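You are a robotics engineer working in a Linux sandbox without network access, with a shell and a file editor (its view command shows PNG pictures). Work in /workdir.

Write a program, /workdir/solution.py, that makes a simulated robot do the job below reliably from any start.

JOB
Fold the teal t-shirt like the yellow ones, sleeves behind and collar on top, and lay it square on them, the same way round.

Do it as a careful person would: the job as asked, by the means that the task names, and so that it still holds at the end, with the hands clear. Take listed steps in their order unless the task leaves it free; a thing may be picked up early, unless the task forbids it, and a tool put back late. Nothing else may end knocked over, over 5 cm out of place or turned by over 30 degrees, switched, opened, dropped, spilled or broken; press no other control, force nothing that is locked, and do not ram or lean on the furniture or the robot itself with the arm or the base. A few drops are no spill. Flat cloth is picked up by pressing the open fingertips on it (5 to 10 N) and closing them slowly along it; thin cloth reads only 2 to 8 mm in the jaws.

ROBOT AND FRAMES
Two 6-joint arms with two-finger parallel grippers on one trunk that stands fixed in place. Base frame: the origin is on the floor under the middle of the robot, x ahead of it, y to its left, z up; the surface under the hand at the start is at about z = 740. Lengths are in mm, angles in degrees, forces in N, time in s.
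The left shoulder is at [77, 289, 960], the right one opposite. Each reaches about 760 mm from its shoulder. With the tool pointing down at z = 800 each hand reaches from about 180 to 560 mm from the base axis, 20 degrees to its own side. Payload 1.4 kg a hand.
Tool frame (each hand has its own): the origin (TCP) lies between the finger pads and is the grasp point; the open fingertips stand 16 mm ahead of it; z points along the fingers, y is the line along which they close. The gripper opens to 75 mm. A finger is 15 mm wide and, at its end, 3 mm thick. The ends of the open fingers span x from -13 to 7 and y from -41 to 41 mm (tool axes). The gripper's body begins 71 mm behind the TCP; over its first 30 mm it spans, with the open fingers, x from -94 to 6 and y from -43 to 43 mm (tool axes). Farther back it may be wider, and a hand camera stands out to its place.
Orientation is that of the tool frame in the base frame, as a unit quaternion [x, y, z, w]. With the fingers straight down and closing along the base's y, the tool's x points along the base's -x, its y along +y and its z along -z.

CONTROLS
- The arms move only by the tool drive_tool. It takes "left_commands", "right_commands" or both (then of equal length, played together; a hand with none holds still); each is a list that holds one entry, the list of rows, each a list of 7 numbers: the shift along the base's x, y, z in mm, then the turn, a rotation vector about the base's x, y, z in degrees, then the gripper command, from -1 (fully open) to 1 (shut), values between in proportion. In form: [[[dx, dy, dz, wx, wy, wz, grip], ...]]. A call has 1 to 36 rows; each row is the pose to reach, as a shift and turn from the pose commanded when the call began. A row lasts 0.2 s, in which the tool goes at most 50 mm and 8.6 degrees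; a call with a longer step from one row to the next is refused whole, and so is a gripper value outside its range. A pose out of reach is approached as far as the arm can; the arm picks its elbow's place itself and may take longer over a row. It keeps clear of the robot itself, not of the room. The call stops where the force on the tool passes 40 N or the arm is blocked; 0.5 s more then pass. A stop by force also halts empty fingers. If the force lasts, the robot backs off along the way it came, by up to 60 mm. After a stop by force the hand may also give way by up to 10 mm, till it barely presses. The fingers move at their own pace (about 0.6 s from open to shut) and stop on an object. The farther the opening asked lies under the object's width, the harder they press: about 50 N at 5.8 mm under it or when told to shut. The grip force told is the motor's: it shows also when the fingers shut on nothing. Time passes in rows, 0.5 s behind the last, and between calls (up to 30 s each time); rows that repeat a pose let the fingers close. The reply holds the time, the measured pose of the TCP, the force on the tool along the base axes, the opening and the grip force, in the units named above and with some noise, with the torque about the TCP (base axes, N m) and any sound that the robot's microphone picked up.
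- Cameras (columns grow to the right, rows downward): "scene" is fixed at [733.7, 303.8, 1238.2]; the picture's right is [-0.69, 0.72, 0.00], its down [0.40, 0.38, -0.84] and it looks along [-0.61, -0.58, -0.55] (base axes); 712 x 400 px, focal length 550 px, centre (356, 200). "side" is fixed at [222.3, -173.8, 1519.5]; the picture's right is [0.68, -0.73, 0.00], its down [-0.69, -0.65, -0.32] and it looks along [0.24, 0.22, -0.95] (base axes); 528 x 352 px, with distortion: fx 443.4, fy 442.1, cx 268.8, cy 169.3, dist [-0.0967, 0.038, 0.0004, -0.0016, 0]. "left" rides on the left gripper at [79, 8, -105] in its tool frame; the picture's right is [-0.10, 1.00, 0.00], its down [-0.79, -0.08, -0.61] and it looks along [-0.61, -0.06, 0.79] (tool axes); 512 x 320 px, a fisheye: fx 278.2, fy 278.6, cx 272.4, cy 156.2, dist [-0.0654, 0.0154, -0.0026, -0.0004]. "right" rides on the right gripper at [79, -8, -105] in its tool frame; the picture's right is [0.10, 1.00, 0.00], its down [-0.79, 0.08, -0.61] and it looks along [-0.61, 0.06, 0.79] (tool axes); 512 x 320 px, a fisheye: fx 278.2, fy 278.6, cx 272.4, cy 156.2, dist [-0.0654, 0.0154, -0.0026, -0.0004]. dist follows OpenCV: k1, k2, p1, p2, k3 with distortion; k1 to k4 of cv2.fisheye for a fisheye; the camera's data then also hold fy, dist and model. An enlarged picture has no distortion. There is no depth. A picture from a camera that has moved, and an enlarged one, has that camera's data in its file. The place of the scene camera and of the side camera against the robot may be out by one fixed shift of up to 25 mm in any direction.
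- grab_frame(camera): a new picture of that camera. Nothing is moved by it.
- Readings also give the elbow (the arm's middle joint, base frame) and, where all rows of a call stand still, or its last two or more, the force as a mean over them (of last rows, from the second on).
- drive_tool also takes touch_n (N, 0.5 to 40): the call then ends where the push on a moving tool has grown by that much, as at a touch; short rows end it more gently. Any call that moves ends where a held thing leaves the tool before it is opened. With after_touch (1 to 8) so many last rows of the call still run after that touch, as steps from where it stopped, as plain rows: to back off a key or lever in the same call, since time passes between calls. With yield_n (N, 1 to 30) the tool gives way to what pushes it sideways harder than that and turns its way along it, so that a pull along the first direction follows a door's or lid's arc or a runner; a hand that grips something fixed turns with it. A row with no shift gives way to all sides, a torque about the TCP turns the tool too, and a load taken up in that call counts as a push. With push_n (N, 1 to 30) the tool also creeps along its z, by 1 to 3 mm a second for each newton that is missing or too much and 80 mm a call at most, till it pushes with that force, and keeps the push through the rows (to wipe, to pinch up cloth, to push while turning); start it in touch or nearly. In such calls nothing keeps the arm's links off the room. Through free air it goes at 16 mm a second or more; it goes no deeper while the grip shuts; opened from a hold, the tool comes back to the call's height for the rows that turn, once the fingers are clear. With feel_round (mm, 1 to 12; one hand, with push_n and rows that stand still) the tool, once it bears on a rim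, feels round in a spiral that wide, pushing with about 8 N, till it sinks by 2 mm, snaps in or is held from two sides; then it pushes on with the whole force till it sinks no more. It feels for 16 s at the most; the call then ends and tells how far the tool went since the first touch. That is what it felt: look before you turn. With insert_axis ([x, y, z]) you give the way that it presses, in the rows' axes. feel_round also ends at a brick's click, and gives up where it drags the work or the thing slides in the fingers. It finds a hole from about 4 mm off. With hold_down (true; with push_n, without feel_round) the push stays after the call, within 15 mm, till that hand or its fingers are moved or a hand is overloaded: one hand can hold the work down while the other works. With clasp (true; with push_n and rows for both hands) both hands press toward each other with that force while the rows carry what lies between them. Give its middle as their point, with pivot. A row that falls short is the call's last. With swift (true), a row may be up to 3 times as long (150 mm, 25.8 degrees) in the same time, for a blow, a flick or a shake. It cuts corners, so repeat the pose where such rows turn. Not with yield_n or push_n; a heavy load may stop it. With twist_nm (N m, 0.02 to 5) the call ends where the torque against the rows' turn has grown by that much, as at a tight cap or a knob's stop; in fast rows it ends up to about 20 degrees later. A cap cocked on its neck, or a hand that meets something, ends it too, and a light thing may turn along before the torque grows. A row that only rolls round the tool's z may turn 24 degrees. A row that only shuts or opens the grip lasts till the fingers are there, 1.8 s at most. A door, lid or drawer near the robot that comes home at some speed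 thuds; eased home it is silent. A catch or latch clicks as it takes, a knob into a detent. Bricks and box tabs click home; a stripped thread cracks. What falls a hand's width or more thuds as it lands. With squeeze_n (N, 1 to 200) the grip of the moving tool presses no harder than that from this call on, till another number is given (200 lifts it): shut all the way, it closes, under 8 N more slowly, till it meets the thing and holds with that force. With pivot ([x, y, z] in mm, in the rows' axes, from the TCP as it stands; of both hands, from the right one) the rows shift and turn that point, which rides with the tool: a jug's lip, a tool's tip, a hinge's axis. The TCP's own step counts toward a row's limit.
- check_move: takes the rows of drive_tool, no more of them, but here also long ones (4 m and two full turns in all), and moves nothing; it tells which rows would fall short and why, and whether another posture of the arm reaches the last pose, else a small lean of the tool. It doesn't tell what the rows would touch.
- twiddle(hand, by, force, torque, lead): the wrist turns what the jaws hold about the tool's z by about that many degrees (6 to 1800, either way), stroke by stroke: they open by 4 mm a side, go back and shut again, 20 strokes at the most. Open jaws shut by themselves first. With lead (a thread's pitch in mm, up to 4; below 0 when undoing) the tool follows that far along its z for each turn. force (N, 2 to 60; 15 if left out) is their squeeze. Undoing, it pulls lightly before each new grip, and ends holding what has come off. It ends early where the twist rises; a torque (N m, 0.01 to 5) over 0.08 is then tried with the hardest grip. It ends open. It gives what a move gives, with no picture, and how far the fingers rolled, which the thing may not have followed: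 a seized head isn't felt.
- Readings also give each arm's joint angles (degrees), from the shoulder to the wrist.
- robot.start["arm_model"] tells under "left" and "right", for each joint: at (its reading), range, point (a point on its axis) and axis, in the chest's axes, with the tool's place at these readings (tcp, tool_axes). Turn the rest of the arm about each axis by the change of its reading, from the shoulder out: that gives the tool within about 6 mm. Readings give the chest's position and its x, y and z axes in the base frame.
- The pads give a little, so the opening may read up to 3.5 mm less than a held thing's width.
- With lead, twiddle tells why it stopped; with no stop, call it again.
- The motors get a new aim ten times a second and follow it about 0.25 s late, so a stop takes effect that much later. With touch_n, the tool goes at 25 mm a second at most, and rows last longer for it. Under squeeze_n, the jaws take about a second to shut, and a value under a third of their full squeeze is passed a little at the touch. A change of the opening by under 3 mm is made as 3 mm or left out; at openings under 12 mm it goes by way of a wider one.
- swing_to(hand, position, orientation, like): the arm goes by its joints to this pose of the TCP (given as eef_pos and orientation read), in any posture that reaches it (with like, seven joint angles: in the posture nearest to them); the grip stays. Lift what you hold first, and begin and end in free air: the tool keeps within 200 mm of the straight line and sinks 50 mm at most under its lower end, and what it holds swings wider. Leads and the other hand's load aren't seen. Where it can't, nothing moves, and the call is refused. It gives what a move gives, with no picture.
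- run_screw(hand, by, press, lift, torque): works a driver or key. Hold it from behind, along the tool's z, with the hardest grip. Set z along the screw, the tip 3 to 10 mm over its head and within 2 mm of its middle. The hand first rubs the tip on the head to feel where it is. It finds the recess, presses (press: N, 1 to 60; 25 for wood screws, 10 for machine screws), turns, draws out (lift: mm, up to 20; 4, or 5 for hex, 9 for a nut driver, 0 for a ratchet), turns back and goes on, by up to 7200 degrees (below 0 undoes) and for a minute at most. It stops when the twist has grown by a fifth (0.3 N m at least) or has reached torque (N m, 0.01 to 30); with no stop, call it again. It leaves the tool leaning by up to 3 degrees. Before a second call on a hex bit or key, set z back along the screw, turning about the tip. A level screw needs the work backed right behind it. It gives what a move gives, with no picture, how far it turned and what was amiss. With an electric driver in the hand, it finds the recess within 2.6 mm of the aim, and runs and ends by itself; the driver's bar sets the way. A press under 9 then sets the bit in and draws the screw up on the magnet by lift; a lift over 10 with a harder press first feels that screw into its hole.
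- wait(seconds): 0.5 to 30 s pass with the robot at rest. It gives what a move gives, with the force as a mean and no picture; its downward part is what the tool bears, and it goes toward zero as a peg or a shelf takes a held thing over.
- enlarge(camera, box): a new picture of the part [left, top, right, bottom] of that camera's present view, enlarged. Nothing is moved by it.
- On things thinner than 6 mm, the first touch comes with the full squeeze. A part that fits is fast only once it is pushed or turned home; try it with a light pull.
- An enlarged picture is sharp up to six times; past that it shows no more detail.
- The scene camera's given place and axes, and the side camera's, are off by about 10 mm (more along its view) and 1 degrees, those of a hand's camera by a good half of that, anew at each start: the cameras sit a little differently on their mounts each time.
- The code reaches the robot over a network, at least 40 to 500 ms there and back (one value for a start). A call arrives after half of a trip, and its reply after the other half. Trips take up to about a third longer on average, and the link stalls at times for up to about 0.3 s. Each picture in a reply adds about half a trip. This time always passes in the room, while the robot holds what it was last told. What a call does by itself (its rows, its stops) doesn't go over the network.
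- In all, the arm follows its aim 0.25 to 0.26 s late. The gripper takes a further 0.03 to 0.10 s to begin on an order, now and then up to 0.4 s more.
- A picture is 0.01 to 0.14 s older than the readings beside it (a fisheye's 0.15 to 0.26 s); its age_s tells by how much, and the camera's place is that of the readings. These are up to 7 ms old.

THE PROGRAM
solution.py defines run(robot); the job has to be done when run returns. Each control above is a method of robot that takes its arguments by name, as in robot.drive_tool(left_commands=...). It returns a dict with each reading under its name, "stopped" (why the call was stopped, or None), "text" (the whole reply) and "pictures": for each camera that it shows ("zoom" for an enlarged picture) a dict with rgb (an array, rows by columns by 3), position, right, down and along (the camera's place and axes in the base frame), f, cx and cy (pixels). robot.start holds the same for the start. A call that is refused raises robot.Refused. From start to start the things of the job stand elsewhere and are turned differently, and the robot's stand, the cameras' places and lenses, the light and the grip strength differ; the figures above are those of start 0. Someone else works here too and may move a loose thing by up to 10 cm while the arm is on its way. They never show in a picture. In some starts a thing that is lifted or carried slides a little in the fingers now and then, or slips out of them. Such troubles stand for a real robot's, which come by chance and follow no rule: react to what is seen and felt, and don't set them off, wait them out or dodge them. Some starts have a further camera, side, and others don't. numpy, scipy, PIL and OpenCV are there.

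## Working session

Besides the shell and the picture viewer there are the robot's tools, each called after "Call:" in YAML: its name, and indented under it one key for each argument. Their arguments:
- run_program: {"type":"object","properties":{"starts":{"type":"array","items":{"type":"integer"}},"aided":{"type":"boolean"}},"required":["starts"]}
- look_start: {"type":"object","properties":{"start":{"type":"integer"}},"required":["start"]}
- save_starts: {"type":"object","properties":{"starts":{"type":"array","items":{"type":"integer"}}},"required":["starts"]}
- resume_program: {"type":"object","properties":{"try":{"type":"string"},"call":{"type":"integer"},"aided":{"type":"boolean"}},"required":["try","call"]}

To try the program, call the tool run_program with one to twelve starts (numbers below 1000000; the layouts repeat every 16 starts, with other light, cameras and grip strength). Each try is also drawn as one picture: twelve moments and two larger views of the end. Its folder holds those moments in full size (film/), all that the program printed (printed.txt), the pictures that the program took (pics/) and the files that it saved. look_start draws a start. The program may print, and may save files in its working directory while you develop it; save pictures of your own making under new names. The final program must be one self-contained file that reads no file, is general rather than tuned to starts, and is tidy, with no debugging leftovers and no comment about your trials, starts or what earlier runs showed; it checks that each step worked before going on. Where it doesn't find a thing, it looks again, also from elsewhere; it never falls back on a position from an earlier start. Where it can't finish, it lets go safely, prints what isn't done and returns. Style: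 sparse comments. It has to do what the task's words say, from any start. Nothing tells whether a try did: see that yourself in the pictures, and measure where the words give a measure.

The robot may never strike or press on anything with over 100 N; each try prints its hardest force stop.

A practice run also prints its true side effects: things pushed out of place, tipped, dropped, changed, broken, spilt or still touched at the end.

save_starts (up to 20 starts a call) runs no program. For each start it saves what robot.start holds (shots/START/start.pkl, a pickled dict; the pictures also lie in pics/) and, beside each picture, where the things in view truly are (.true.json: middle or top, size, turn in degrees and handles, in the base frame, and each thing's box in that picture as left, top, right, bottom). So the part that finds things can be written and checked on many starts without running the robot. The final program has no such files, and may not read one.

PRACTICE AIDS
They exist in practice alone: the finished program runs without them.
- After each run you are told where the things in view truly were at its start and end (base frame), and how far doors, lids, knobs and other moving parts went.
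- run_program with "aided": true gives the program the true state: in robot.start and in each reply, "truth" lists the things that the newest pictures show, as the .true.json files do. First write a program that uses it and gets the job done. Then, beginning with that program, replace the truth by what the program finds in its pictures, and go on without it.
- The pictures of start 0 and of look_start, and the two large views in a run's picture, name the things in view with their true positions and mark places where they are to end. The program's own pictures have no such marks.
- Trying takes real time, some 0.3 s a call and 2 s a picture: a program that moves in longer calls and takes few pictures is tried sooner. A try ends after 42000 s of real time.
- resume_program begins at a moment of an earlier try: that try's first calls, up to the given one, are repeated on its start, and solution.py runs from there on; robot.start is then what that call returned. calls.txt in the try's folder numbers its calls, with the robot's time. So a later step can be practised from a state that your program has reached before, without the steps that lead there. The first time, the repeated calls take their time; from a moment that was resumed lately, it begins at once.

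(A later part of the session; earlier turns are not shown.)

View /tmp/m.png

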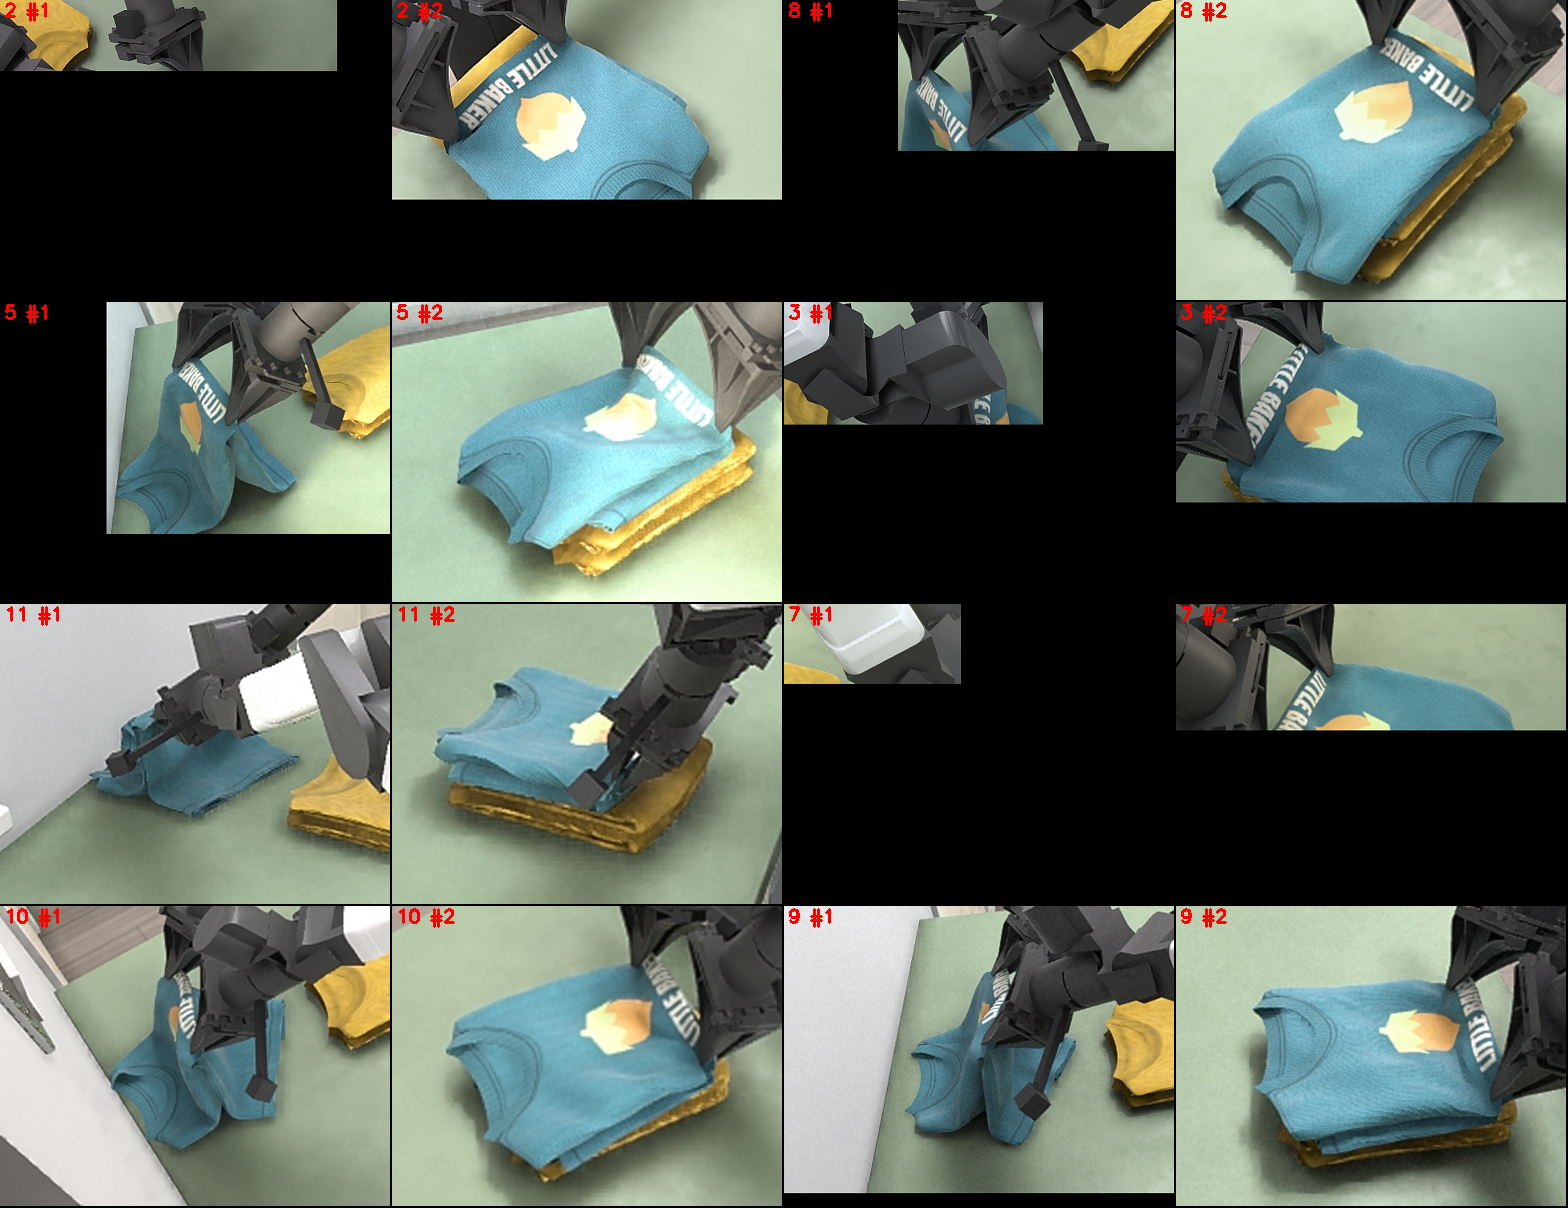

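```bash
cd /workdir/runs; for s in 1 3; do echo == $s; sed -n '/park_left<fetch/,$p' 012_start$s/log.txt | grep -v 'hover<\|scene pic\|find<' | sed 's/TRUTH.*} pile/T/' | cut -c1-230; done
```

```text
== 1
[55] park_left<fetch_pile rows=4 t=111.0 real=1721 | l [328, 302, 954] e=[-2, 2, 4] F=[2, -1, 2] w=75.0  
   FOUND the yellow pile pile [ 420. -392.] 0.4 lower=[ 2.  5. -3.] upper=None match=1.00
      T (423.0, -389.0, 0.0) (433.0, -386.0, -3.0)
   PUSH 1.0 {'length': 275}
      hover pile [ 419. -390.] 0.1 lower=[ 2.  5. -3.] upper=None match=1.00
[60] push<push rows=6 t=121.6 real=1746 | r [416, -518, 754] e=[-1, 0, 2] F=[1, 0, 2] w=75.0  
[61] push<push rows=21 t=126.8 real=1766 | r [413, -239, 751] e=[-2, -1, -1] F=[-3, 0, -2] w=75.0  
[62] push<push rows=4 t=128.5 real=1770 | r [427, -239, 884] e=[11, -1, 2] F=[0, 1, -1] w=75.0  
   FOUND the yellow pile pile [ 438. -123.] -0.7 lower=[ 2.  4. -2.] upper=None match=1.00
      T (437.0, -123.0, -2.0) (446.0, -122.0, -1.0)
      hover shirt hem=[224. 121.] yaw=-0.6 mid=[453. 131.] -0.0 edges=[[103, 106, 106], [84, 77, 78]] match=0.57
   FOUND the shirt shirt hem=[228. 119.] yaw=0.3 mid=[456. 131.] 0.0 edges=[[105, 108, 101], [81, 84, 79]] match=0.80
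      T (437.0, -123.0, -2.0) (446.0, -122.0, -1.0)
      hover shirt hem=[224. 119.] yaw=-0.4 mid=[453. 130.] -0.2 edges=[[105, 110, 107], [83, 79, 81]] match=0.59
   FOUND the shirt shirt hem=[227. 117.] yaw=0.1 mid=[456. 131.] 0.0 edges=[[107, 111, 104], [79, 82, 76]] match=0.82
      T (437.0, -123.0, -2.0) (446.0, -122.0, -1.0)
      hover shirt hem=[224. 115.] yaw=-0.0 mid=[453. 131.] -0.1 edges=[[108, 112, 107], [78, 77, 79]] match=0.58
[80] press<pinch rows=7 t=155.0 real=1880 | l [433, 194, 748] e=[-4, 0, 1] F=[0, 0, 9] w=64.2 | r [433, 68, 751] e=[-4, -1, 4] F=[-5, -3, 9] w=64.0  
[81] pinch<lay_on_pile rows=6 t=157.6 real=2001 | l [441, 192, 749] e=[1, -2, 2] F=[-6, 0, 4] w=7.7 | r [441, 74, 752] e=[1, 4, 5] F=[-7, -4, 5] w=6.6  
[82] carry<lay_on_pile rows=25 t=163.6 real=2320 | l [700, -64, 884] e=[-2, -2, 4] F=[-12, 8, 0] w=7.5 | r [700, -193, 872] e=[0, -2, -8] F=[8, 1, -2] w=6.4  
      T (437.0, -123.0, -2.0) (446.0, -122.0, -1.0)
[84] carry<lay_on_pile rows=21 t=169.3 real=2611 | l [359, -58, 808] e=[2, -1, 2] F=[2, -1, 2] w=7.5 | r [356, -187, 807] e=[1, 0, 1] F=[1, -1, 2] w=6.4  
      T (437.0, -123.0, -2.0) (446.0, -122.0, -1.0)
[86] let_go<lay_on_pile rows=6 t=171.9 real=2751 | l [348, -49, 906] e=[7, -9, 7] F=[0, 2, -2] w=35.4 | r [354, -199, 911] e=[15, 5, 12] F=[-1, 2, -2] w=35.4  
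[87] check_stack<run rows=8 t=174.4 real=2771 | l [405, 0, 961] e=[2, -2, 1] F=[-9, 8, -4] w=74.6 | r [406, -246, 960] e=[3, 3, 0] F=[-6, -1, -3] w=75.0  
   STACK pile [ 438. -123.] -0.7 lower=[ 2.  4. -2.] upper=[12.  0. -1.] match=0.61
      T (437.0, -123.0, -2.0) (446.0, -122.0, -1.0)
[91] park_left<return_pile rows=8 t=178.6 real=2784 | l [331, 300, 950] e=[1, 0, 0] F=[4, 0, 2] w=74.6  
   PUSH -1.0 {'turn': -3}
      hover pile [ 432. -114.] 1.2 lower=[ 2.  4. -2.] upper=[12.  0. -1.] match=1.00
   FOUND the yellow pile pile [ 436. -129.] -3.2 lower=[ 2.  4. -2.] upper=[12.  0. -1.] match=0.96
      T (437.0, -123.0, -2.0) (446.0, -122.0, -1.0)
      hover pile [ 432. -112.] 0.9 lower=[ 2.  4. -2.] upper=[12.  0. -1.] match=1.00
   FOUND the yellow pile pile [ 437. -129.] -3.6 lower=[ 2.  4. -2.] upper=[12.  0. -1.] match=0.96
      T (437.0, -123.0, -2.0) (446.0, -122.0, -1.0)
      hover pile [ 433. -112.] 0.8 lower=[ 2.  4. -2.] upper=[12.  0. -1.] match=1.00
[102] push<push rows=6 t=202.3 real=2870 | r [495, -7, 755] e=[-1, -1, 3] F=[0, 1, 2] w=55.0  
[103] push<push rows=9 t=205.1 real=2931 | r [505, -20, 757] e=[4, 5, 5] F=[-9, -8, 1] w=55.0  
[104] push<push rows=4 t=206.8 real=2939 | r [505, -24, 880] e=[4, 1, -2] F=[0, -1, -3] w=55.0  
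   FOUND the yellow pile pile [ 434. -146.] -10.4 lower=[ 2.  4. -2.] upper=[12.  0. -1.] match=0.91
      T (436.0, -138.0, -8.0) (445.0, -143.0, -7.0)
   PUSH -1.0 {'turn': 5}
      hover pile [ 435. -130.] -7.1 lower=[ 2.  4. -2.] upper=[12.  0. -1.] match=1.00
   FOUND the yellow pile pile [ 433. -146.] -9.6 lower=[ 2.  4. -2.] upper=[12.  0. -1.] match=0.90
      T (436.0, -138.0, -8.0) (445.0, -143.0, -7.0)
      hover pile [ 436. -130.] -7.0 lower=[ 2.  4. -2.] upper=[12.  0. -1.] match=1.00
   FOUND the yellow pile pile [ 433. -147.] -10.3 lower=[ 2.  4. -2.] upper=[12.  0. -1.] match=0.90
      T (436.0, -138.0, -8.0) (445.0, -143.0, -7.0)
      hover pile [ 436. -130.] -6.9 lower=[ 2.  4. -2.] upper=[12.  0. -1.] match=1.00
[117] push<push rows=6 t=235.5 real=3009 | r [402, -13, 755] e=[-3, 1, 3] F=[-1, 0, 2] w=54.6  
[118] push<push rows=9 t=236.9 real=3012 | r [400, -16, 751] e=[10, 23, -1] F=[-7, -8, 1] w=54.6 stopped in row 3 (right hand): the force on the tool passed its limit at 40 N (the readings are from after the stop); the commanded p
[119] push<push rows=4 t=238.6 real=3016 | r [405, -13, 876] e=[5, 3, -5] F=[0, 0, -2] w=54.6  stops so far: 1, the hardest at 40 N
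[120] swing right
   FOUND the yellow pile pile [ 433. -148.] -11.0 lower=[ 2.  4. -2.] upper=[12.  0. -1.] match=0.84
      T (436.0, -138.0, -8.0) (445.0, -143.0, -7.0)
   PUSH -1.0 {'turn': 5}
      hover pile [ 435. -130.] -7.1 lower=[ 2.  4. -2.] upper=[12.  0. -1.] match=1.00
   FOUND the yellow pile pile [ 433. -146.] -10.2 lower=[ 2.  4. -2.] upper=[12.  0. -1.] match=0.91
      T (436.0, -138.0, -8.0) (445.0, -143.0, -7.0)
      hover pile [ 436. -130.] -6.9 lower=[ 2.  4. -2.] upper=[12.  0. -1.] match=1.00
   FOUND the yellow pile pile [ 433. -147.] -10.3 lower=[ 2.  4. -2.] upper=[12.  0. -1.] match=0.88
      T (436.0, -138.0, -8.0) (445.0, -143.0, -7.0)
      hover pile [ 436. -130.] -7.0 lower=[ 2.  4. -2.] upper=[12.  0. -1.] match=1.00
[133] push<push rows=6 t=267.9 real=3085 | r [403, -14, 755] e=[-2, 0, 3] F=[0, 0, 2] w=55.0  stops so far: 1, the hardest at 40 N
[134] push<push rows=9 t=270.6 real=3115 | r [395, -33, 754] e=[5, 6, 2] F=[-6, -6, 2] w=55.0  stops so far: 1, the hardest at 40 N
[135] push<push rows=5 t=272.5 real=3118 | r [396, -32, 879] e=[5, 7, -3] F=[1, 0, -2] w=55.0  stops so far: 1, the hardest at 40 N
   FOUND the yellow pile pile [ 435. -169.] -5.0 lower=[ 2.  4. -2.] upper=[12.  0. -1.] match=0.94
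      T (436.0, -160.0, -2.0) (445.0, -160.0, -2.0)
   PUSH -1.0 {'length': 205}
      hover pile [ 434. -151.] -0.4 lower=[ 2.  4. -2.] upper=[12.  0. -1.] match=1.00
   FOUND the yellow pile pile [ 434. -168.] -4.4 lower=[ 2.  4. -2.] upper=[12.  0. -1.] match=0.96
      T (436.0, -160.0, -2.0) (445.0, -160.0, -2.0)
      hover pile [ 432. -153.] -0.2 lower=[ 2.  4. -2.] upper=[12.  0. -1.] match=1.00
   FOUND the yellow pile pile [ 434. -169.] -4.6 lower=[ 2.  4. -2.] upper=[12.  0. -1.] match=0.93
      T (436.0, -160.0, -2.0) (445.0, -160.0, -2.0)
      hover pile [ 432. -153.] -0.7 lower=[ 2.  4. -2.] upper=[12.  0. -1.] match=1.00
[148] push<push rows=6 t=300.5 real=3170 | r [441, -43, 754] e=[-1, 0, 2] F=[0, 0, 2] w=73.7  stops so far: 1, the hardest at 40 N
[149] push<push rows=17 t=304.8 real=3241 | r [431, -249, 754] e=[6, 4, 2] F=[-5, -2, 2] w=73.7  stops so far: 1, the hardest at 40 N
[150] push<push rows=5 t=306.7 real=3245 | r [434, -248, 882] e=[9, 5, 0] F=[1, 0, -1] w=73.7  stops so far: 1, the hardest at 40 N
   FOUND the yellow pile pile [ 416. -380.] -4.9 lower=[ 2.  4. -2.] upper=[12.  0. -1.] match=0.95
      T (420.0, -372.0, -3.0) (430.0, -373.0, -3.0)
   PUSH -1.0 {'turn': 5}
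      hover pile [ 418. -367.] -3.3 lower=[ 2.  4. -2.] upper=[12.  0. -1.] match=1.00
   FOUND the yellow pile pile [ 416. -381.] -5.7 lower=[ 2.  4. -2.] upper=[12.  0. -1.] match=0.94
      T (420.0, -372.0, -3.0) (430.0, -373.0, -3.0)
      hover pile [ 418. -366.] -3.3 lower=[ 2.  4. -2.] upper=[12.  0. -1.] match=1.00
   FOUND the yellow pile pile [ 416. -383.] -6.5 lower=[ 2.  4. -2.] upper=[12.  0. -1.] match=0.93
      T (420.0, -372.0, -3.0) (430.0, -373.0, -3.0)
      hover pile [ 418. -367.] -3.7 lower=[ 2.  4. -2.] upper=[12.  0. -1.] match=1.00
[163] push<push rows=6 t=334.5 real=3308 | r [376, -252, 752] e=[-3, -1, 0] F=[0, 0, 3] w=55.0  stops so far: 1, the hardest at 40 N
[164] push<push rows=9 t=337.3 real=3341 | r [370, -277, 752] e=[5, 2, 0] F=[-3, -1, 2] w=55.0  stops so far: 1, the hardest at 40 N
[165] push<push rows=4 t=339.0 real=3345 | r [376, -276, 883] e=[10, 4, 1] F=[1, -2, -2] w=55.0  stops so far: 1, the hardest at 40 N
   FOUND the yellow pile pile [ 416. -404.] 0.8 lower=[ 2.  4. -2.] upper=[12.  0. -1.] match=0.95
      T (422.0, -395.0, 3.0) (434.0, -391.0, 3.0)
      T (422.0, -395.0, 3.0) (434.0, -391.0, 3.0)
== 3
[58] park_left<fetch_pile rows=3 t=101.0 real=1742 | l [323, 302, 953] e=[-7, 2, 3] F=[3, 0, 1] w=74.6  
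   FOUND the yellow pile pile [ 338. -400.] 5.6 lower=[ 4.  4. -3.] upper=None match=1.00
      T (341.0, -395.0, 4.0) (353.0, -388.0, 2.0)
   PUSH 1.0 {'turn': -8}
      hover pile [ 339. -396.] 4.6 lower=[ 4.  4. -3.] upper=None match=1.00
[63] push<push rows=6 t=109.9 real=1764 | r [297, -528, 753] e=[-1, 2, 1] F=[0, -1, 3] w=54.8  
[64] push<push rows=9 t=112.4 real=1772 | r [283, -496, 752] e=[3, -6, 0] F=[-3, 5, 1] w=54.8  
[65] push<push rows=4 t=113.8 real=1775 | r [286, -499, 878] e=[6, -8, -4] F=[0, 1, -1] w=54.8  
   FOUND the yellow pile pile [ 342. -382.] -3.0 lower=[ 4.  3. -3.] upper=None match=1.00
      T (342.0, -378.0, -5.0) (351.0, -381.0, -5.0)
   PUSH 1.0 {'length': 268}
      hover pile [ 342. -379.] -4.7 lower=[ 4.  3. -3.] upper=None match=1.00
[70] push<push rows=6 t=123.3 real=1798 | r [330, -507, 753] e=[-2, 1, 1] F=[-1, 0, 2] w=73.9  
[71] push<push rows=21 t=128.2 real=1820 | r [345, -235, 750] e=[-1, 0, -2] F=[2, 1, -3] w=73.9  
[72] push<push rows=4 t=129.7 real=1824 | r [358, -234, 884] e=[12, 1, 2] F=[0, 0, -2] w=73.9  
   FOUND the yellow pile pile [ 368. -124.] -3.6 lower=[ 3.  2. -3.] upper=None match=1.00
      T (370.0, -122.0, -5.0) (378.0, -124.0, -5.0)
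      hover shirt hem=[224. 133.] yaw=-0.1 mid=[453. 135.] 0.4 edges=[[89, 87, 95], [84, 93, 82]] match=0.58
   FOUND the shirt shirt hem=[230. 129.] yaw=1.9 mid=[459. 134.] 0.8 edges=[[84, 98, 80], [84, 97, 96]] match=0.84
      T (370.0, -122.0, -5.0) (378.0, -124.0, -5.0)
      hover shirt hem=[225. 127.] yaw=0.6 mid=[454. 132.] 0.1 edges=[[89, 99, 89], [79, 93, 86]] match=0.57
   FOUND the shirt shirt hem=[234. 129.] yaw=2.1 mid=[463. 134.] 1.1 edges=[[84, 97, 83], [85, 97, 101]] match=0.84
      T (370.0, -122.0, -5.0) (378.0, -124.0, -5.0)
      hover shirt hem=[227. 128.] yaw=2.0 mid=[456. 134.] 0.6 edges=[[90, 91, 84], [80, 99, 95]] match=0.58
[93] press<pinch rows=8 t=152.9 real=1929 | l [438, 196, 748] e=[-5, 0, 1] F=[0, -1, 9] w=65.0 | r [441, 72, 752] e=[-4, 0, 5] F=[-1, 0, 8] w=63.4  
[94] pinch<lay_on_pile rows=6 t=154.8 real=2003 | l [447, 194, 748] e=[2, -1, 1] F=[-4, 0, 3] w=7.3 | r [449, 77, 754] e=[1, 5, 7] F=[-9, -6, 4] w=7.3  
[95] carry<lay_on_pile rows=23 t=160.1 real=2251 | l [663, -83, 858] e=[1, -6, 8] F=[-10, 9, 0] w=6.9 | r [650, -206, 840] e=[-3, 1, -10] F=[9, 1, -2] w=7.3  
      T (370.0, -122.0, -5.0) (378.0, -124.0, -5.0)
[97] carry<lay_on_pile rows=22 t=165.4 real=2516 | l [295, -54, 808] e=[5, 0, 2] F=[1, -1, 3] w=6.9 | r [285, -182, 805] e=[3, 1, -1] F=[1, -1, 3] w=7.3  
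      T (370.0, -122.0, -5.0) (378.0, -124.0, -5.0)
[99] let_go<lay_on_pile rows=6 t=167.5 real=2630 | l [281, -46, 905] e=[5, -10, 6] F=[0, 0, -2] w=35.0 | r [278, -193, 907] e=[12, 7, 8] F=[0, 1, -2] w=35.3  
[100] check_stack<run rows=7 t=169.6 real=2638 | l [337, -4, 961] e=[3, -5, 1] F=[-6, 8, -4] w=74.9 | r [336, -246, 958] e=[3, 3, -2] F=[-6, -2, -3] w=74.9  
   STACK pile [ 368. -124.] -3.6 lower=[ 3.  2. -3.] upper=[11. -3. -3.] match=0.82
      T (370.0, -122.0, -5.0) (378.0, -124.0, -5.0)
[104] park_left<return_pile rows=8 t=172.6 real=2650 | l [329, 300, 952] e=[-1, 0, 2] F=[6, 1, 2] w=74.9  
   PUSH -1.0 {'turn': -3}
      hover pile [ 364. -117.] -4.9 lower=[ 3.  2. -3.] upper=[11. -3. -3.] match=1.00
[107] push<push rows=6 t=177.2 real=2662 | r [425, 0, 756] e=[-3, 1, 4] F=[0, 1, 2] w=55.1  
[108] push<push rows=9 t=179.6 real=2716 | r [436, -13, 752] e=[3, 7, 0] F=[-10, -9, 1] w=55.1  
[109] push<push rows=4 t=181.1 real=2720 | r [437, -16, 877] e=[4, 4, -5] F=[0, 0, -2] w=55.1  
   FOUND the yellow pile pile [ 368. -136.] -9.3 lower=[ 3.  2. -3.] upper=[11. -3. -3.] match=0.99
      T (370.0, -132.0, -8.0) (378.0, -138.0, -9.0)
   PUSH -1.0 {'length': 214}
      hover pile [ 369. -126.] -7.1 lower=[ 3.  2. -3.] upper=[11. -3. -3.] match=1.00
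[114] push<push rows=6 t=190.3 real=2746 | r [385, -10, 754] e=[0, 1, 2] F=[0, -1, 2] w=74.9  
[115] push<push rows=17 t=191.4 real=2749 | r [385, -14, 751] e=[34, 213, -1] F=[-7, -7, 2] w=74.9 stopped in row 3 (right hand): the force on the tool passed its limit at 40 N (the readings are from after the stop); the commanded
[116] push<push rows=4 t=192.8 real=2753 | r [389, -11, 875] e=[4, 3, -6] F=[0, -1, -2] w=74.9  stops so far: 1, the hardest at 40 N
[117] swing right
   FOUND the yellow pile pile [ 367. -125.] -8.5 lower=[ 3.  2. -3.] upper=[11. -3. -3.] match=1.00
      T (370.0, -132.0, -8.0) (378.0, -138.0, -9.0)
   PUSH -1.0 {'length': 227}
      hover pile [ 365. -132.] -7.1 lower=[ 3.  2. -3.] upper=[11. -3. -3.] match=1.00
[122] push<push rows=6 t=202.8 real=2781 | r [380, -1, 754] e=[-2, 0, 2] F=[1, 1, 2] w=74.9  stops so far: 1, the hardest at 40 N
[123] push<push rows=21 t=207.7 real=2885 | r [352, -227, 752] e=[4, 3, 0] F=[-4, -3, 2] w=74.9  stops so far: 1, the hardest at 40 N
[124] push<push rows=4 t=209.2 real=2889 | r [357, -224, 881] e=[9, 6, -1] F=[0, 0, -1] w=74.9  stops so far: 1, the hardest at 40 N
   FOUND the yellow pile pile [ 346. -355.] -8.8 lower=[ 3.  2. -3.] upper=[11. -3. -3.] match=0.99
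      T (348.0, -349.0, -8.0) (357.0, -355.0, -8.0)
   PUSH -1.0 {'turn': 14}
      hover pile [ 353. -346.] -7.7 lower=[ 3.  2. -3.] upper=[11. -3. -3.] match=1.00
[129] push<push rows=6 t=218.5 real=2915 | r [311, -224, 752] e=[-3, -1, 0] F=[1, 0, 3] w=55.1  stops so far: 1, the hardest at 40 N
[130] push<push rows=9 t=220.9 real=2944 | r [285, -289, 752] e=[4, 1, 0] F=[-3, -2, 2] w=55.1  stops so far: 1, the hardest at 40 N
[131] push<push rows=4 t=222.4 real=2947 | r [290, -287, 883] e=[9, 3, 1] F=[0, -2, -2] w=55.1  stops so far: 1, the hardest at 40 N
   FOUND the yellow pile pile [ 348. -405.] 5.9 lower=[ 3.  2. -3.] upper=[11. -3. -3.] match=0.95
      T (351.0, -399.0, 9.0) (362.0, -391.0, 9.0)
      T (351.0, -399.0, 9.0) (362.0, -391.0, 9.0)
```

```bash
cd /workdir/runs; for s in 0 4 5 7 8 9 10 11 13; do echo == $s; sed -n '/park_left<fetch/,$p' 012_start$s/log.txt | grep 'PUSH\|FOUND\|TRUTH\|STACK\|stopp\|reach' | sed 's/TRUTH.*} pile/T/; s/FOUND the yellow pile//; s/lower=.*match/m/' | cut -c1-130 | tr -s ' ' | tr '\n' ' ' | sed 's/PUSH/\n  PUSH/g; s/STACK/\n  STACK/'; echo; done
```

```text
== 0
 pile [ 390. -446.] 5.3 m=1.00  T (394.0, -444.0, 5.0) (407.0, -436.0, 2.0)  
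  PUSH 1.0 {'length': 297}  pile [ 383. -156.] 5.0 m=1.00  T (385.0, -154.0, 4.0) (397.0, -149.0, 4.0)  T (385.0, -154.0, 4.0) (397.0, -149.0, 4.0)  T (385.0, -154.0, 4.0) (397.0, -149.0, 4.0)  
  STACK pile [ 383. -156.] 5.0 m=0.82  T (385.0, -154.0, 4.0) (397.0, -149.0, 4.0)  
  PUSH -1.0 {'turn': -3}  pile [ 385. -173.] -2.3 m=1.00  T (387.0, -170.0, -1.0) (396.0, -169.0, -1.0)  
  PUSH -1.0 {'turn': 3}  pile [ 385. -182.] 1.8 m=1.00  T (387.0, -177.0, 3.0) (399.0, -173.0, 3.0)  
  PUSH -1.0 {'length': 252}  pile [ 413. -432.] 3.0 m=0.99  T (416.0, -428.0, 4.0) (429.0, -423.0, 3.0)  T (416.0, -428.0, 4.0) (429.0, -423.0, 3.0) 
== 4
 pile [ 330. -371.] 6.2 m=1.00  T (332.0, -368.0, 5.0) (344.0, -361.0, 3.0)  
  PUSH 1.0 {'turn': -11}  pile [ 334. -344.] -6.2 m=1.00  T (334.0, -342.0, -8.0) (342.0, -347.0, -8.0)  
  PUSH 1.0 {'length': 230}  pile [ 374. -121.] -7.7 m=1.00  T (372.0, -122.0, -9.0) (380.0, -128.0, -9.0)  T (372.0, -122.0, -9.0) (380.0, -128.0, -9.0)  T (372.0, -122.0, -9.0) (380.0, -128.0, -9.0)  
  STACK pile [ 374. -121.] -7.7 m=0.67  T (372.0, -122.0, -9.0) (380.0, -128.0, -9.0)  
  PUSH -1.0 {'turn': -3}  pile [ 373. -127.] -10.5 m=0.91  T (372.0, -122.0, -9.0) (380.0, -128.0, -9.0)  pile [ 372. -128.] -11.4 m=0.91  T (372.0, -122.0, -9.0) (380.0, -128.0, -9.0)  pile [ 368. -143.] -17.3 m=0.80  T (368.0, -138.0, -16.0) (375.0, -141.0, -16.0)  
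  PUSH -1.0 {'turn': 5}  pile [ 368. -143.] -19.3 m=0.90  T (368.0, -138.0, -16.0) (375.0, -141.0, -16.0)  pile [ 368. -143.] -18.7 m=0.88  T (368.0, -138.0, -16.0) (375.0, -141.0, -16.0)  pile [ 364. -164.] -13.7 m=0.90  T (364.0, -159.0, -11.0) (372.0, -165.0, -11.0)  
  PUSH -1.0 {'length': 141}  pile [ 364. -165.] -13.3 m=0.88  T (364.0, -159.0, -11.0) (372.0, -165.0, -11.0)  pile [ 364. -166.] -13.8 m=0.84  T (364.0, -159.0, -11.0) (372.0, -165.0, -11.0)  pile [ 326. -305.] -17.4 m=0.82  T (327.0, -302.0, -13.0) (335.0, -308.0, -13.0)  
  PUSH -1.0 {'turn': 24}  pile [ 327. -306.] -17.4 m=0.88  T (327.0, -302.0, -13.0) (335.0, -308.0, -13.0)  pile [ 327. -307.] -17.1 m=0.90  T (327.0, -302.0, -13.0) (335.0, -308.0, -13.0)  pile [ 325. -386.] 12.0 m=0.82  T (326.0, -381.0, 13.0) (336.0, -372.0, 13.0)  T (326.0, -381.0, 13.0) (336.0, -372.0, 13.0) 
== 5
 pile [ 521. -302.] 2.3 m=1.00  T (523.0, -301.0, 2.0) (533.0, -297.0, -1.0)  
  PUSH 1.0 {'turn': 19}  pile [ 513. -241.] 23.5 m=1.00  T (514.0, -236.0, 22.0) (524.0, -231.0, 18.0)  
  PUSH 1.0 {'length': 172}  pile [455. -87.] 23.6 m=1.00  T (453.0, -84.0, 22.0) (463.0, -81.0, 20.0)  T (453.0, -84.0, 22.0) (463.0, -81.0, 20.0)  T (452.0, -84.0, 22.0) (463.0, -81.0, 20.0)  
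  STACK pile [455. -87.] 23.6 m=0.93  T (452.0, -84.0, 22.0) (463.0, -81.0, 20.0)  
  PUSH -1.0 {'length': 150}  pile [ 521. -224.] 25.3 m=0.99  T (518.0, -221.0, 25.0) (529.0, -220.0, 24.0)  
  PUSH -1.0 {'turn': -23}  pile [ 539. -303.] -0.1 m=0.99  T (536.0, -301.0, 0.0) (548.0, -302.0, -2.0)  T (536.0, -301.0, 0.0) (548.0, -302.0, -2.0) 
== 7
 pile [ 302. -251.] -3.0 m=1.00  T (306.0, -248.0, -3.0) (316.0, -248.0, -5.0)  
  PUSH 1.0 {'turn': -10} [61] push<push rows=9 t=122.6 real=1761 | r [237, -307, 751] e=[8, 15, -1] F=[2, -4, -2] w=54.0 right hand out of reach, approach  pile [ 309. -223.] -12.8 m=1.00  T (312.0, -221.0, -14.0) (319.0, -228.0, -14.0)  
  PUSH 1.0 {'length': 123}  pile [ 342. -106.] -13.2 m=1.00  T (343.0, -106.0, -14.0) (350.0, -112.0, -14.0)  T (343.0, -106.0, -14.0) (350.0, -112.0, -14.0)  T (343.0, -106.0, -14.0) (350.0, -112.0, -14.0)  
  STACK pile [ 342. -106.] -13.2 m=0.86  T (343.0, -106.0, -14.0) (350.0, -112.0, -14.0)  
  PUSH -1.0 {'length': 114}  pile [ 340. -101.] -16.9 m=1.00  T (343.0, -106.0, -14.0) (350.0, -112.0, -14.0)  pile [ 340. -101.] -16.9 m=1.00  T (343.0, -106.0, -14.0) (350.0, -112.0, -14.0)  pile [ 307. -206.] -19.5 m=0.96  T (309.0, -211.0, -15.0) (317.0, -216.0, -15.0)  
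  PUSH -1.0 {'turn': 17}  pile [ 308. -205.] -18.7 m=0.96  T (309.0, -211.0, -15.0) (317.0, -216.0, -15.0)  pile [ 307. -205.] -18.9 m=0.99  T (309.0, -211.0, -15.0) (317.0, -216.0, -15.0)  pile [ 301. -258.] -1.2 m=0.97  T (306.0, -260.0, 2.0) (318.0, -258.0, 1.0)  T (306.0, -260.0, 2.0) (318.0, -258.0, 1.0) 
== 8
 pile [ 421. -312.] -2.0 m=1.00  T (423.0, -310.0, -3.0) (433.0, -310.0, -5.0)  
  PUSH 1.0 {'turn': 3}  pile [ 422. -303.] 2.2 m=1.00  T (424.0, -301.0, 1.0) (434.0, -300.0, -2.0)  
  PUSH 1.0 {'length': 189}  pile [ 428. -121.] 1.2 m=1.00  T (430.0, -120.0, 0.0) (440.0, -118.0, 0.0)  T (430.0, -120.0, 0.0) (440.0, -118.0, 0.0)  T (405.0, -121.0, -1.0) (439.0, -118.0, 0.0)  
  STACK pile [ 428. -121.] 1.2 m=0.86  T (405.0, -121.0, -1.0) (439.0, -118.0, 0.0)  
  PUSH -1.0 {'length': 180}  pile [ 430. -302.] -0.4 m=0.96  T (412.0, -301.0, 1.0) (448.0, -297.0, 2.0)  T (412.0, -301.0, 1.0) (448.0, -297.0, 2.0) 
== 9
 pile [ 358. -450.] -0.2 m=1.00  T (359.0, -445.0, -1.0) (369.0, -443.0, -3.0)  
  PUSH 1.0 {'length': 301}  pile [ 375. -155.] -1.5 m=1.00  T (375.0, -154.0, -2.0) (383.0, -154.0, -2.0)  T (375.0, -154.0, -2.0) (383.0, -154.0, -2.0)  T (375.0, -154.0, -2.0) (383.0, -154.0, -2.0)  
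  STACK pile [ 375. -155.] -1.5 m=0.93  T (375.0, -154.0, -2.0) (383.0, -154.0, -2.0)  
  PUSH -1.0 {'length': 291}  pile [ 391. -443.] 0.2 m=1.00  T (392.0, -443.0, 0.0) (402.0, -441.0, 0.0)  T (392.0, -443.0, 0.0) (402.0, -441.0, 0.0) 
== 10
 pile [ 325. -286.] 1.0 m=1.00  T (322.0, -283.0, 0.0) (332.0, -280.0, -2.0)  
  PUSH 1.0 {'turn': -10}  pile [ 330. -256.] -10.4 m=1.00  T (327.0, -253.0, -12.0) (334.0, -259.0, -12.0)  
  PUSH 1.0 {'length': 144}  pile [ 361. -117.] -10.9 m=1.00  T (360.0, -117.0, -12.0) (367.0, -124.0, -12.0)  T (360.0, -117.0, -12.0) (367.0, -124.0, -12.0)  T (360.0, -117.0, -12.0) (367.0, -124.0, -12.0)  
  STACK pile [ 361. -117.] -10.9 m=0.93  T (360.0, -117.0, -12.0) (367.0, -124.0, -12.0)  
  PUSH -1.0 {'length': 131}  pile [ 362. -112.] -10.9 m=1.00  T (360.0, -117.0, -12.0) (367.0, -124.0, -12.0)  pile [ 363. -112.] -11.3 m=1.00  T (360.0, -117.0, -12.0) (367.0, -124.0, -12.0)  pile [ 343. -240.] -9.7 m=1.00  T (341.0, -242.0, -10.0) (349.0, -250.0, -10.0)  
  PUSH -1.0 {'turn': 11}  pile [ 342. -274.] 2.2 m=1.00  T (340.0, -273.0, 2.0) (351.0, -269.0, 2.0)  T (340.0, -273.0, 2.0) (351.0, -269.0, 2.0) 
== 11
 pile [ 356. -430.] -3.9 m=1.00  T (359.0, -427.0, -5.0) (369.0, -429.0, -7.0)  
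  PUSH 1.0 {'length': 288}  pile [ 398. -152.] -4.9 m=1.00  T (398.0, -150.0, -6.0) (406.0, -154.0, -6.0)  T (398.0, -150.0, -6.0) (406.0, -154.0, -6.0)  T (397.0, -150.0, -6.0) (406.0, -154.0, -6.0)  
  STACK pile [ 398. -152.] -4.9 m=0.94  T (397.0, -150.0, -6.0) (406.0, -154.0, -6.0)  
  PUSH -1.0 {'turn': -3}  pile [ 397. -152.] -6.3 m=0.99  T (397.0, -150.0, -6.0) (406.0, -154.0, -6.0)  pile [ 396. -152.] -6.6 m=0.99  T (397.0, -150.0, -6.0) (406.0, -154.0, -6.0)  pile [ 395. -166.] -13.2 m=1.00  T (396.0, -164.0, -12.0) (404.0, -170.0, -12.0)  
  PUSH -1.0 {'turn': 3}  pile [ 395. -176.] -10.3 m=1.00  T (396.0, -173.0, -10.0) (404.0, -181.0, -10.0)  
  PUSH -1.0 {'length': 235}  pile [ 363. -411.] -9.6 m=1.00  T (365.0, -408.0, -10.0) (375.0, -415.0, -10.0)  
  PUSH -1.0 {'turn': 6}  pile [ 361. -432.] -1.4 m=0.99  T (364.0, -428.0, -2.0) (374.0, -428.0, -2.0)  T (364.0, -428.0, -2.0) (374.0, -428.0, -2.0) 
== 13
 pile [ 378. -328.] 11.1 m=1.00  T (381.0, -324.0, 11.0) (392.0, -312.0, 8.0)  
  PUSH 1.0 {'turn': -3}  pile [ 379. -325.] 7.5 m=1.00  T (383.0, -321.0, 6.0) (392.0, -311.0, 7.0)  
  PUSH 1.0 {'length': 201}  pile [ 371. -130.] 6.9 m=1.00  T (371.0, -126.0, 5.0) (380.0, -120.0, 5.0)  FOUND the shirt shirt hem=[227. 126.] yaw=3.6 mid=[457. 131.] 1.5 edges=[[88, 84, 64], [93, 97, 101]] match=0.88  T (371.0, -126.0, 5.0) (380.0, -120.0, 5.0)  FOUND the shirt shirt hem=[228. 129.] yaw=3.7 mid=[457. 130.] 1.4 edges=[[85, 80, 59], [96, 101, 105]] match=0.87  T (371.0, -126.0, 5.0) (380.0, -120.0, 5.0)  T (371.0, -126.0, 5.0) (380.0, -120.0, 5.0)  T (371.0, -126.0, 5.0) (380.0, -120.0, 5.0)  
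  STACK pile [ 371. -130.] 6.9 m=0.79  T (371.0, -126.0, 5.0) (380.0, -120.0, 5.0)  
  PUSH -1.0 {'turn': -3}  pile [ 371. -132.] 3.3 m=1.00  T (371.0, -126.0, 5.0) (380.0, -120.0, 5.0)  pile [ 371. -132.] 2.7 m=1.00  T (371.0, -126.0, 5.0) (380.0, -120.0, 5.0)  pile [ 372. -146.] -0.7 m=0.99  T (372.0, -141.0, 1.0) (381.0, -139.0, 1.0)  
  PUSH -1.0 {'length': 141}  pile [ 373. -146.] 0.3 m=1.00  T (372.0, -141.0, 1.0) (381.0, -139.0, 1.0)  pile [ 372. -146.] -0.3 m=1.00  T (372.0, -141.0, 1.0) (381.0, -139.0, 1.0)  pile [ 372. -288.] -0.9 m=1.00  T (374.0, -283.0, 1.0) (382.0, -281.0, 0.0)  
  PUSH -1.0 {'turn': 12}  pile [ 377. -327.] 11.5 m=0.95  T (379.0, -321.0, 14.0) (387.0, -314.0, 14.0)  T (379.0, -321.0, 14.0) (387.0, -314.0, 14.0) 
```

```bash
cd /workdir/runs; grep -h 'stopped in row' 012_start1/log.txt 012_start3/log.txt; grep -n '^11[3-7]\b\|^ *11[3-7]\b' 012_start3/calls.txt | cut -c1-1500; ls 012_start3 012_start3/film; grep -l 'stopped in row' */log.txt */printed.txt 2>/dev/null | head -30
```

```text
[118] push<push rows=9 t=236.9 real=3012 | r [400, -16, 751] e=[10, 23, -1] F=[-7, -8, 1] w=54.6 stopped in row 3 (right hand): the force on the tool passed its limit at 40 N (the readings are from after the stop); the commanded pose is now the measured one stops so far: 1, the hardest at 40 N stopped in row 3 (right hand): the force on the tool passed its limit at 40 N (the readings are from after the stop); the commanded pose is now the measured one
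[115] push<push rows=17 t=191.4 real=2749 | r [385, -14, 751] e=[34, 213, -1] F=[-7, -7, 2] w=74.9 stopped in row 3 (right hand): the force on the tool passed its limit at 40 N (the readings are from after the stop); the commanded pose is now the measured one stops so far: 1, the hardest at 40 N stopped in row 3 (right hand): the force on the tool passed its limit at 40 N (the readings are from after the stop); the commanded pose is now the measured one
113:113 188.3 s grab_frame
114:114 190.3 s drive_tool
115:115 191.4 s drive_tool
116:116 192.8 s drive_tool
117:117 193.7 s swing_to
012_start3:
calls.txt
film
film.png
log.txt
pics
printed.txt
solution.py
views.pkl

012_start3/film:
00_0s.png
01_27s.png
02_41s.png
03_67s.png
04_92s.png
05_108s.png
06_128s.png
07_145s.png
08_166s.png
09_190s.png
10_213s.png
11_227s.png
008_start113/log.txt
008_start129/log.txt
008_start145/log.txt
008_start161/log.txt
008_start177/log.txt
008_start65/log.txt
008_start81/log.txt
010_start10/log.txt
012_start1/log.txt
012_start3/log.txt
003_start1/printed.txt
```

View /workdir/runs/012_start3/film/09_190s.png

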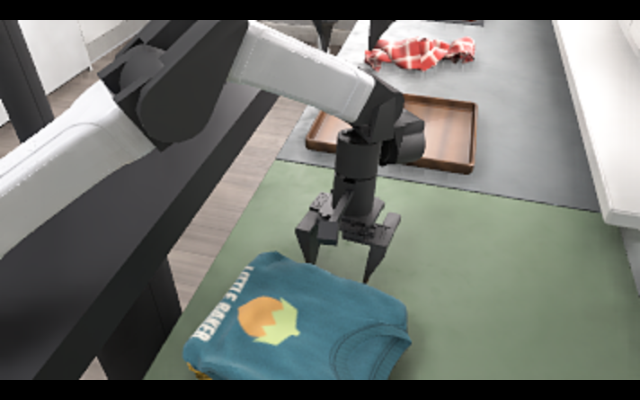

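```bash
cd /workdir/dev; cat dry2.py; cat kin.py | head -80
```

```text
"""Kinematic dry run with perfect perception: reach, arm-arm gap, plate gap."""
import sys, importlib.util, numpy as np
from dry import Fake
for i in sys.argv[1:]:
    sp=importlib.util.spec_from_file_location('sol','/workdir/solution.py'); m=importlib.util.module_from_spec(sp); sp.loader.exec_module(m)
    f=Fake(int(i)); d0=f.drive_tool
    def drive(**kw):
        r=d0(**kw)
        for h in m.HANDS: r[h+'_joint angles']=np.insert(f.q[h],2,0).tolist()
        return r
    f.drive_tool=drive
    T=[t for t in f.start['truth'] if 'teal' in t['name']][0]; P=[t for t in f.start['truth'] if 'yellow' in t['name'] and t['centre'][2]>760][0]
    def ok(s,*a):
        r=s.put(s.middle()); r.match=1; return r
    m.Pile.with_shirt=ok; m.Shirt.seen=ok; m.Pile.seen=ok; m.Hands.views=lambda s,h=0:[]
    m.calibrate=lambda a,v,s:s
    m.best_match=lambda t,v:m.Shirt(m.Frame(T['own_corners'][1][0],T['centre'][1],0),match=1) if isinstance(t,m.Shirt) else m.Pile(m.Frame(*P['centre'][:2],P['yaw']+90),match=1)
    print('=== start',i); m.run(f); print('total',f.st['t'])
import numpy as np, pickle
from scipy.spatial.transform import Rotation as Rot
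class Arm:
    def __init__(s, m, chest):
        keep=[0,1,3,4,5,6]
        s.at=np.array(m['at'])[keep]; s.rng=np.array(m['range'])[keep]
        s.pt=np.array(m['point'])[keep]+chest; s.ax=np.array(m['axis'])[keep]
        s.ax/=np.linalg.norm(s.ax,axis=1)[:,None]
        s.tcp=np.array(m['tcp'])+chest; s.R=Rot.from_matrix(np.array(m['tool_axes']).T).as_matrix()
    def fk(s,q):
        R=np.eye(3); t=np.zeros(3); P=[];A=[]
        for i in range(6):
            P.append(R@s.pt[i]+t); A.append(R@s.ax[i])
            r=Rot.from_rotvec(s.ax[i]*np.radians(q[i]-s.at[i])).as_matrix()
            t=t+R@(s.pt[i]-r@s.pt[i]); R=R@r
        return R@s.tcp+t,R@s.R,np.array(P),np.array(A)
    def ik(s,p,R,q=None,it=60):
        q=s.at.copy() if q is None else q.copy()
        for _ in range(it):
            pp,RR,P,A=s.fk(q)
            e=np.r_[p-pp,200*Rot.from_matrix(R@RR.T).as_rotvec()]
            if np.linalg.norm(e)<0.2: break
            J=np.vstack([np.cross(A,pp-P).T,200*A.T])
            d=np.degrees(np.linalg.solve(J.T@J+100*np.eye(6),J.T@e))
            d*=min(1,20/np.abs(d).max())
            q=np.clip(q+d,s.rng[:,0],s.rng[:,1])
        return q,np.linalg.norm(e)
def arms(i=0):
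    s=pickle.load(open(f'/workdir/shots/{i}/start.pkl','rb'))
    return {h:Arm(s['arm_model'][h],np.array(s['chest position'])) for h in('left','right')}
DOWN=np.diag([-1.,1,-1])
def ori(yaw=0,tilt=0,roll=0):
    return (Rot.from_euler('z',yaw,degrees=True)*Rot.from_euler('y',-tilt,degrees=True)).as_matrix()@DOWN@Rot.from_euler('z',roll,degrees=True).as_matrix()
if __name__=='__main__':
    a=arms()['left']
    for z in (755,850,950,1050,1150,1250):
        out=[]
        for tilt in(-30,-15,0,15,30,45,60,75,90):
            ok=[];q=None
            for r in range(100,820,10):
                q,e=a.ik(np.array([60+r,300,z]),ori(0,tilt))
                if e<1 and q[2]>8: ok.append(r)
            out.append(f'{tilt}:{(min(ok),max(ok)) if ok else None}')
        print(z,*out)
```

Call:
save_starts:
  starts: [18,34,24,40,21,50,56,37]

```text
shots/18: start.pkl, pics/000_scene.true.json, pics/000_right.true.json, pics/000_left.true.json, pics/000_side.true.json
shots/34: start.pkl, pics/000_scene.true.json, pics/000_right.true.json, pics/000_left.true.json, pics/000_side.true.json
shots/24: start.pkl, pics/000_scene.true.json, pics/000_right.true.json, pics/000_left.true.json, pics/000_side.true.json
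shots/40: start.pkl, pics/000_scene.true.json, pics/000_right.true.json, pics/000_left.true.json, pics/000_side.true.json
shots/21: start.pkl, pics/000_scene.true.json, pics/000_right.true.json, pics/000_left.true.json, pics/000_side.true.json
shots/50: start.pkl, pics/000_scene.true.json, pics/000_right.true.json, pics/000_left.true.json, pics/000_side.true.json
shots/56: start.pkl, pics/000_scene.true.json, pics/000_right.true.json, pics/000_left.true.json, pics/000_side.true.json
shots/37: start.pkl, pics/000_scene.true.json, pics/000_right.true.json, pics/000_left.true.json, pics/000_side.true.json
```

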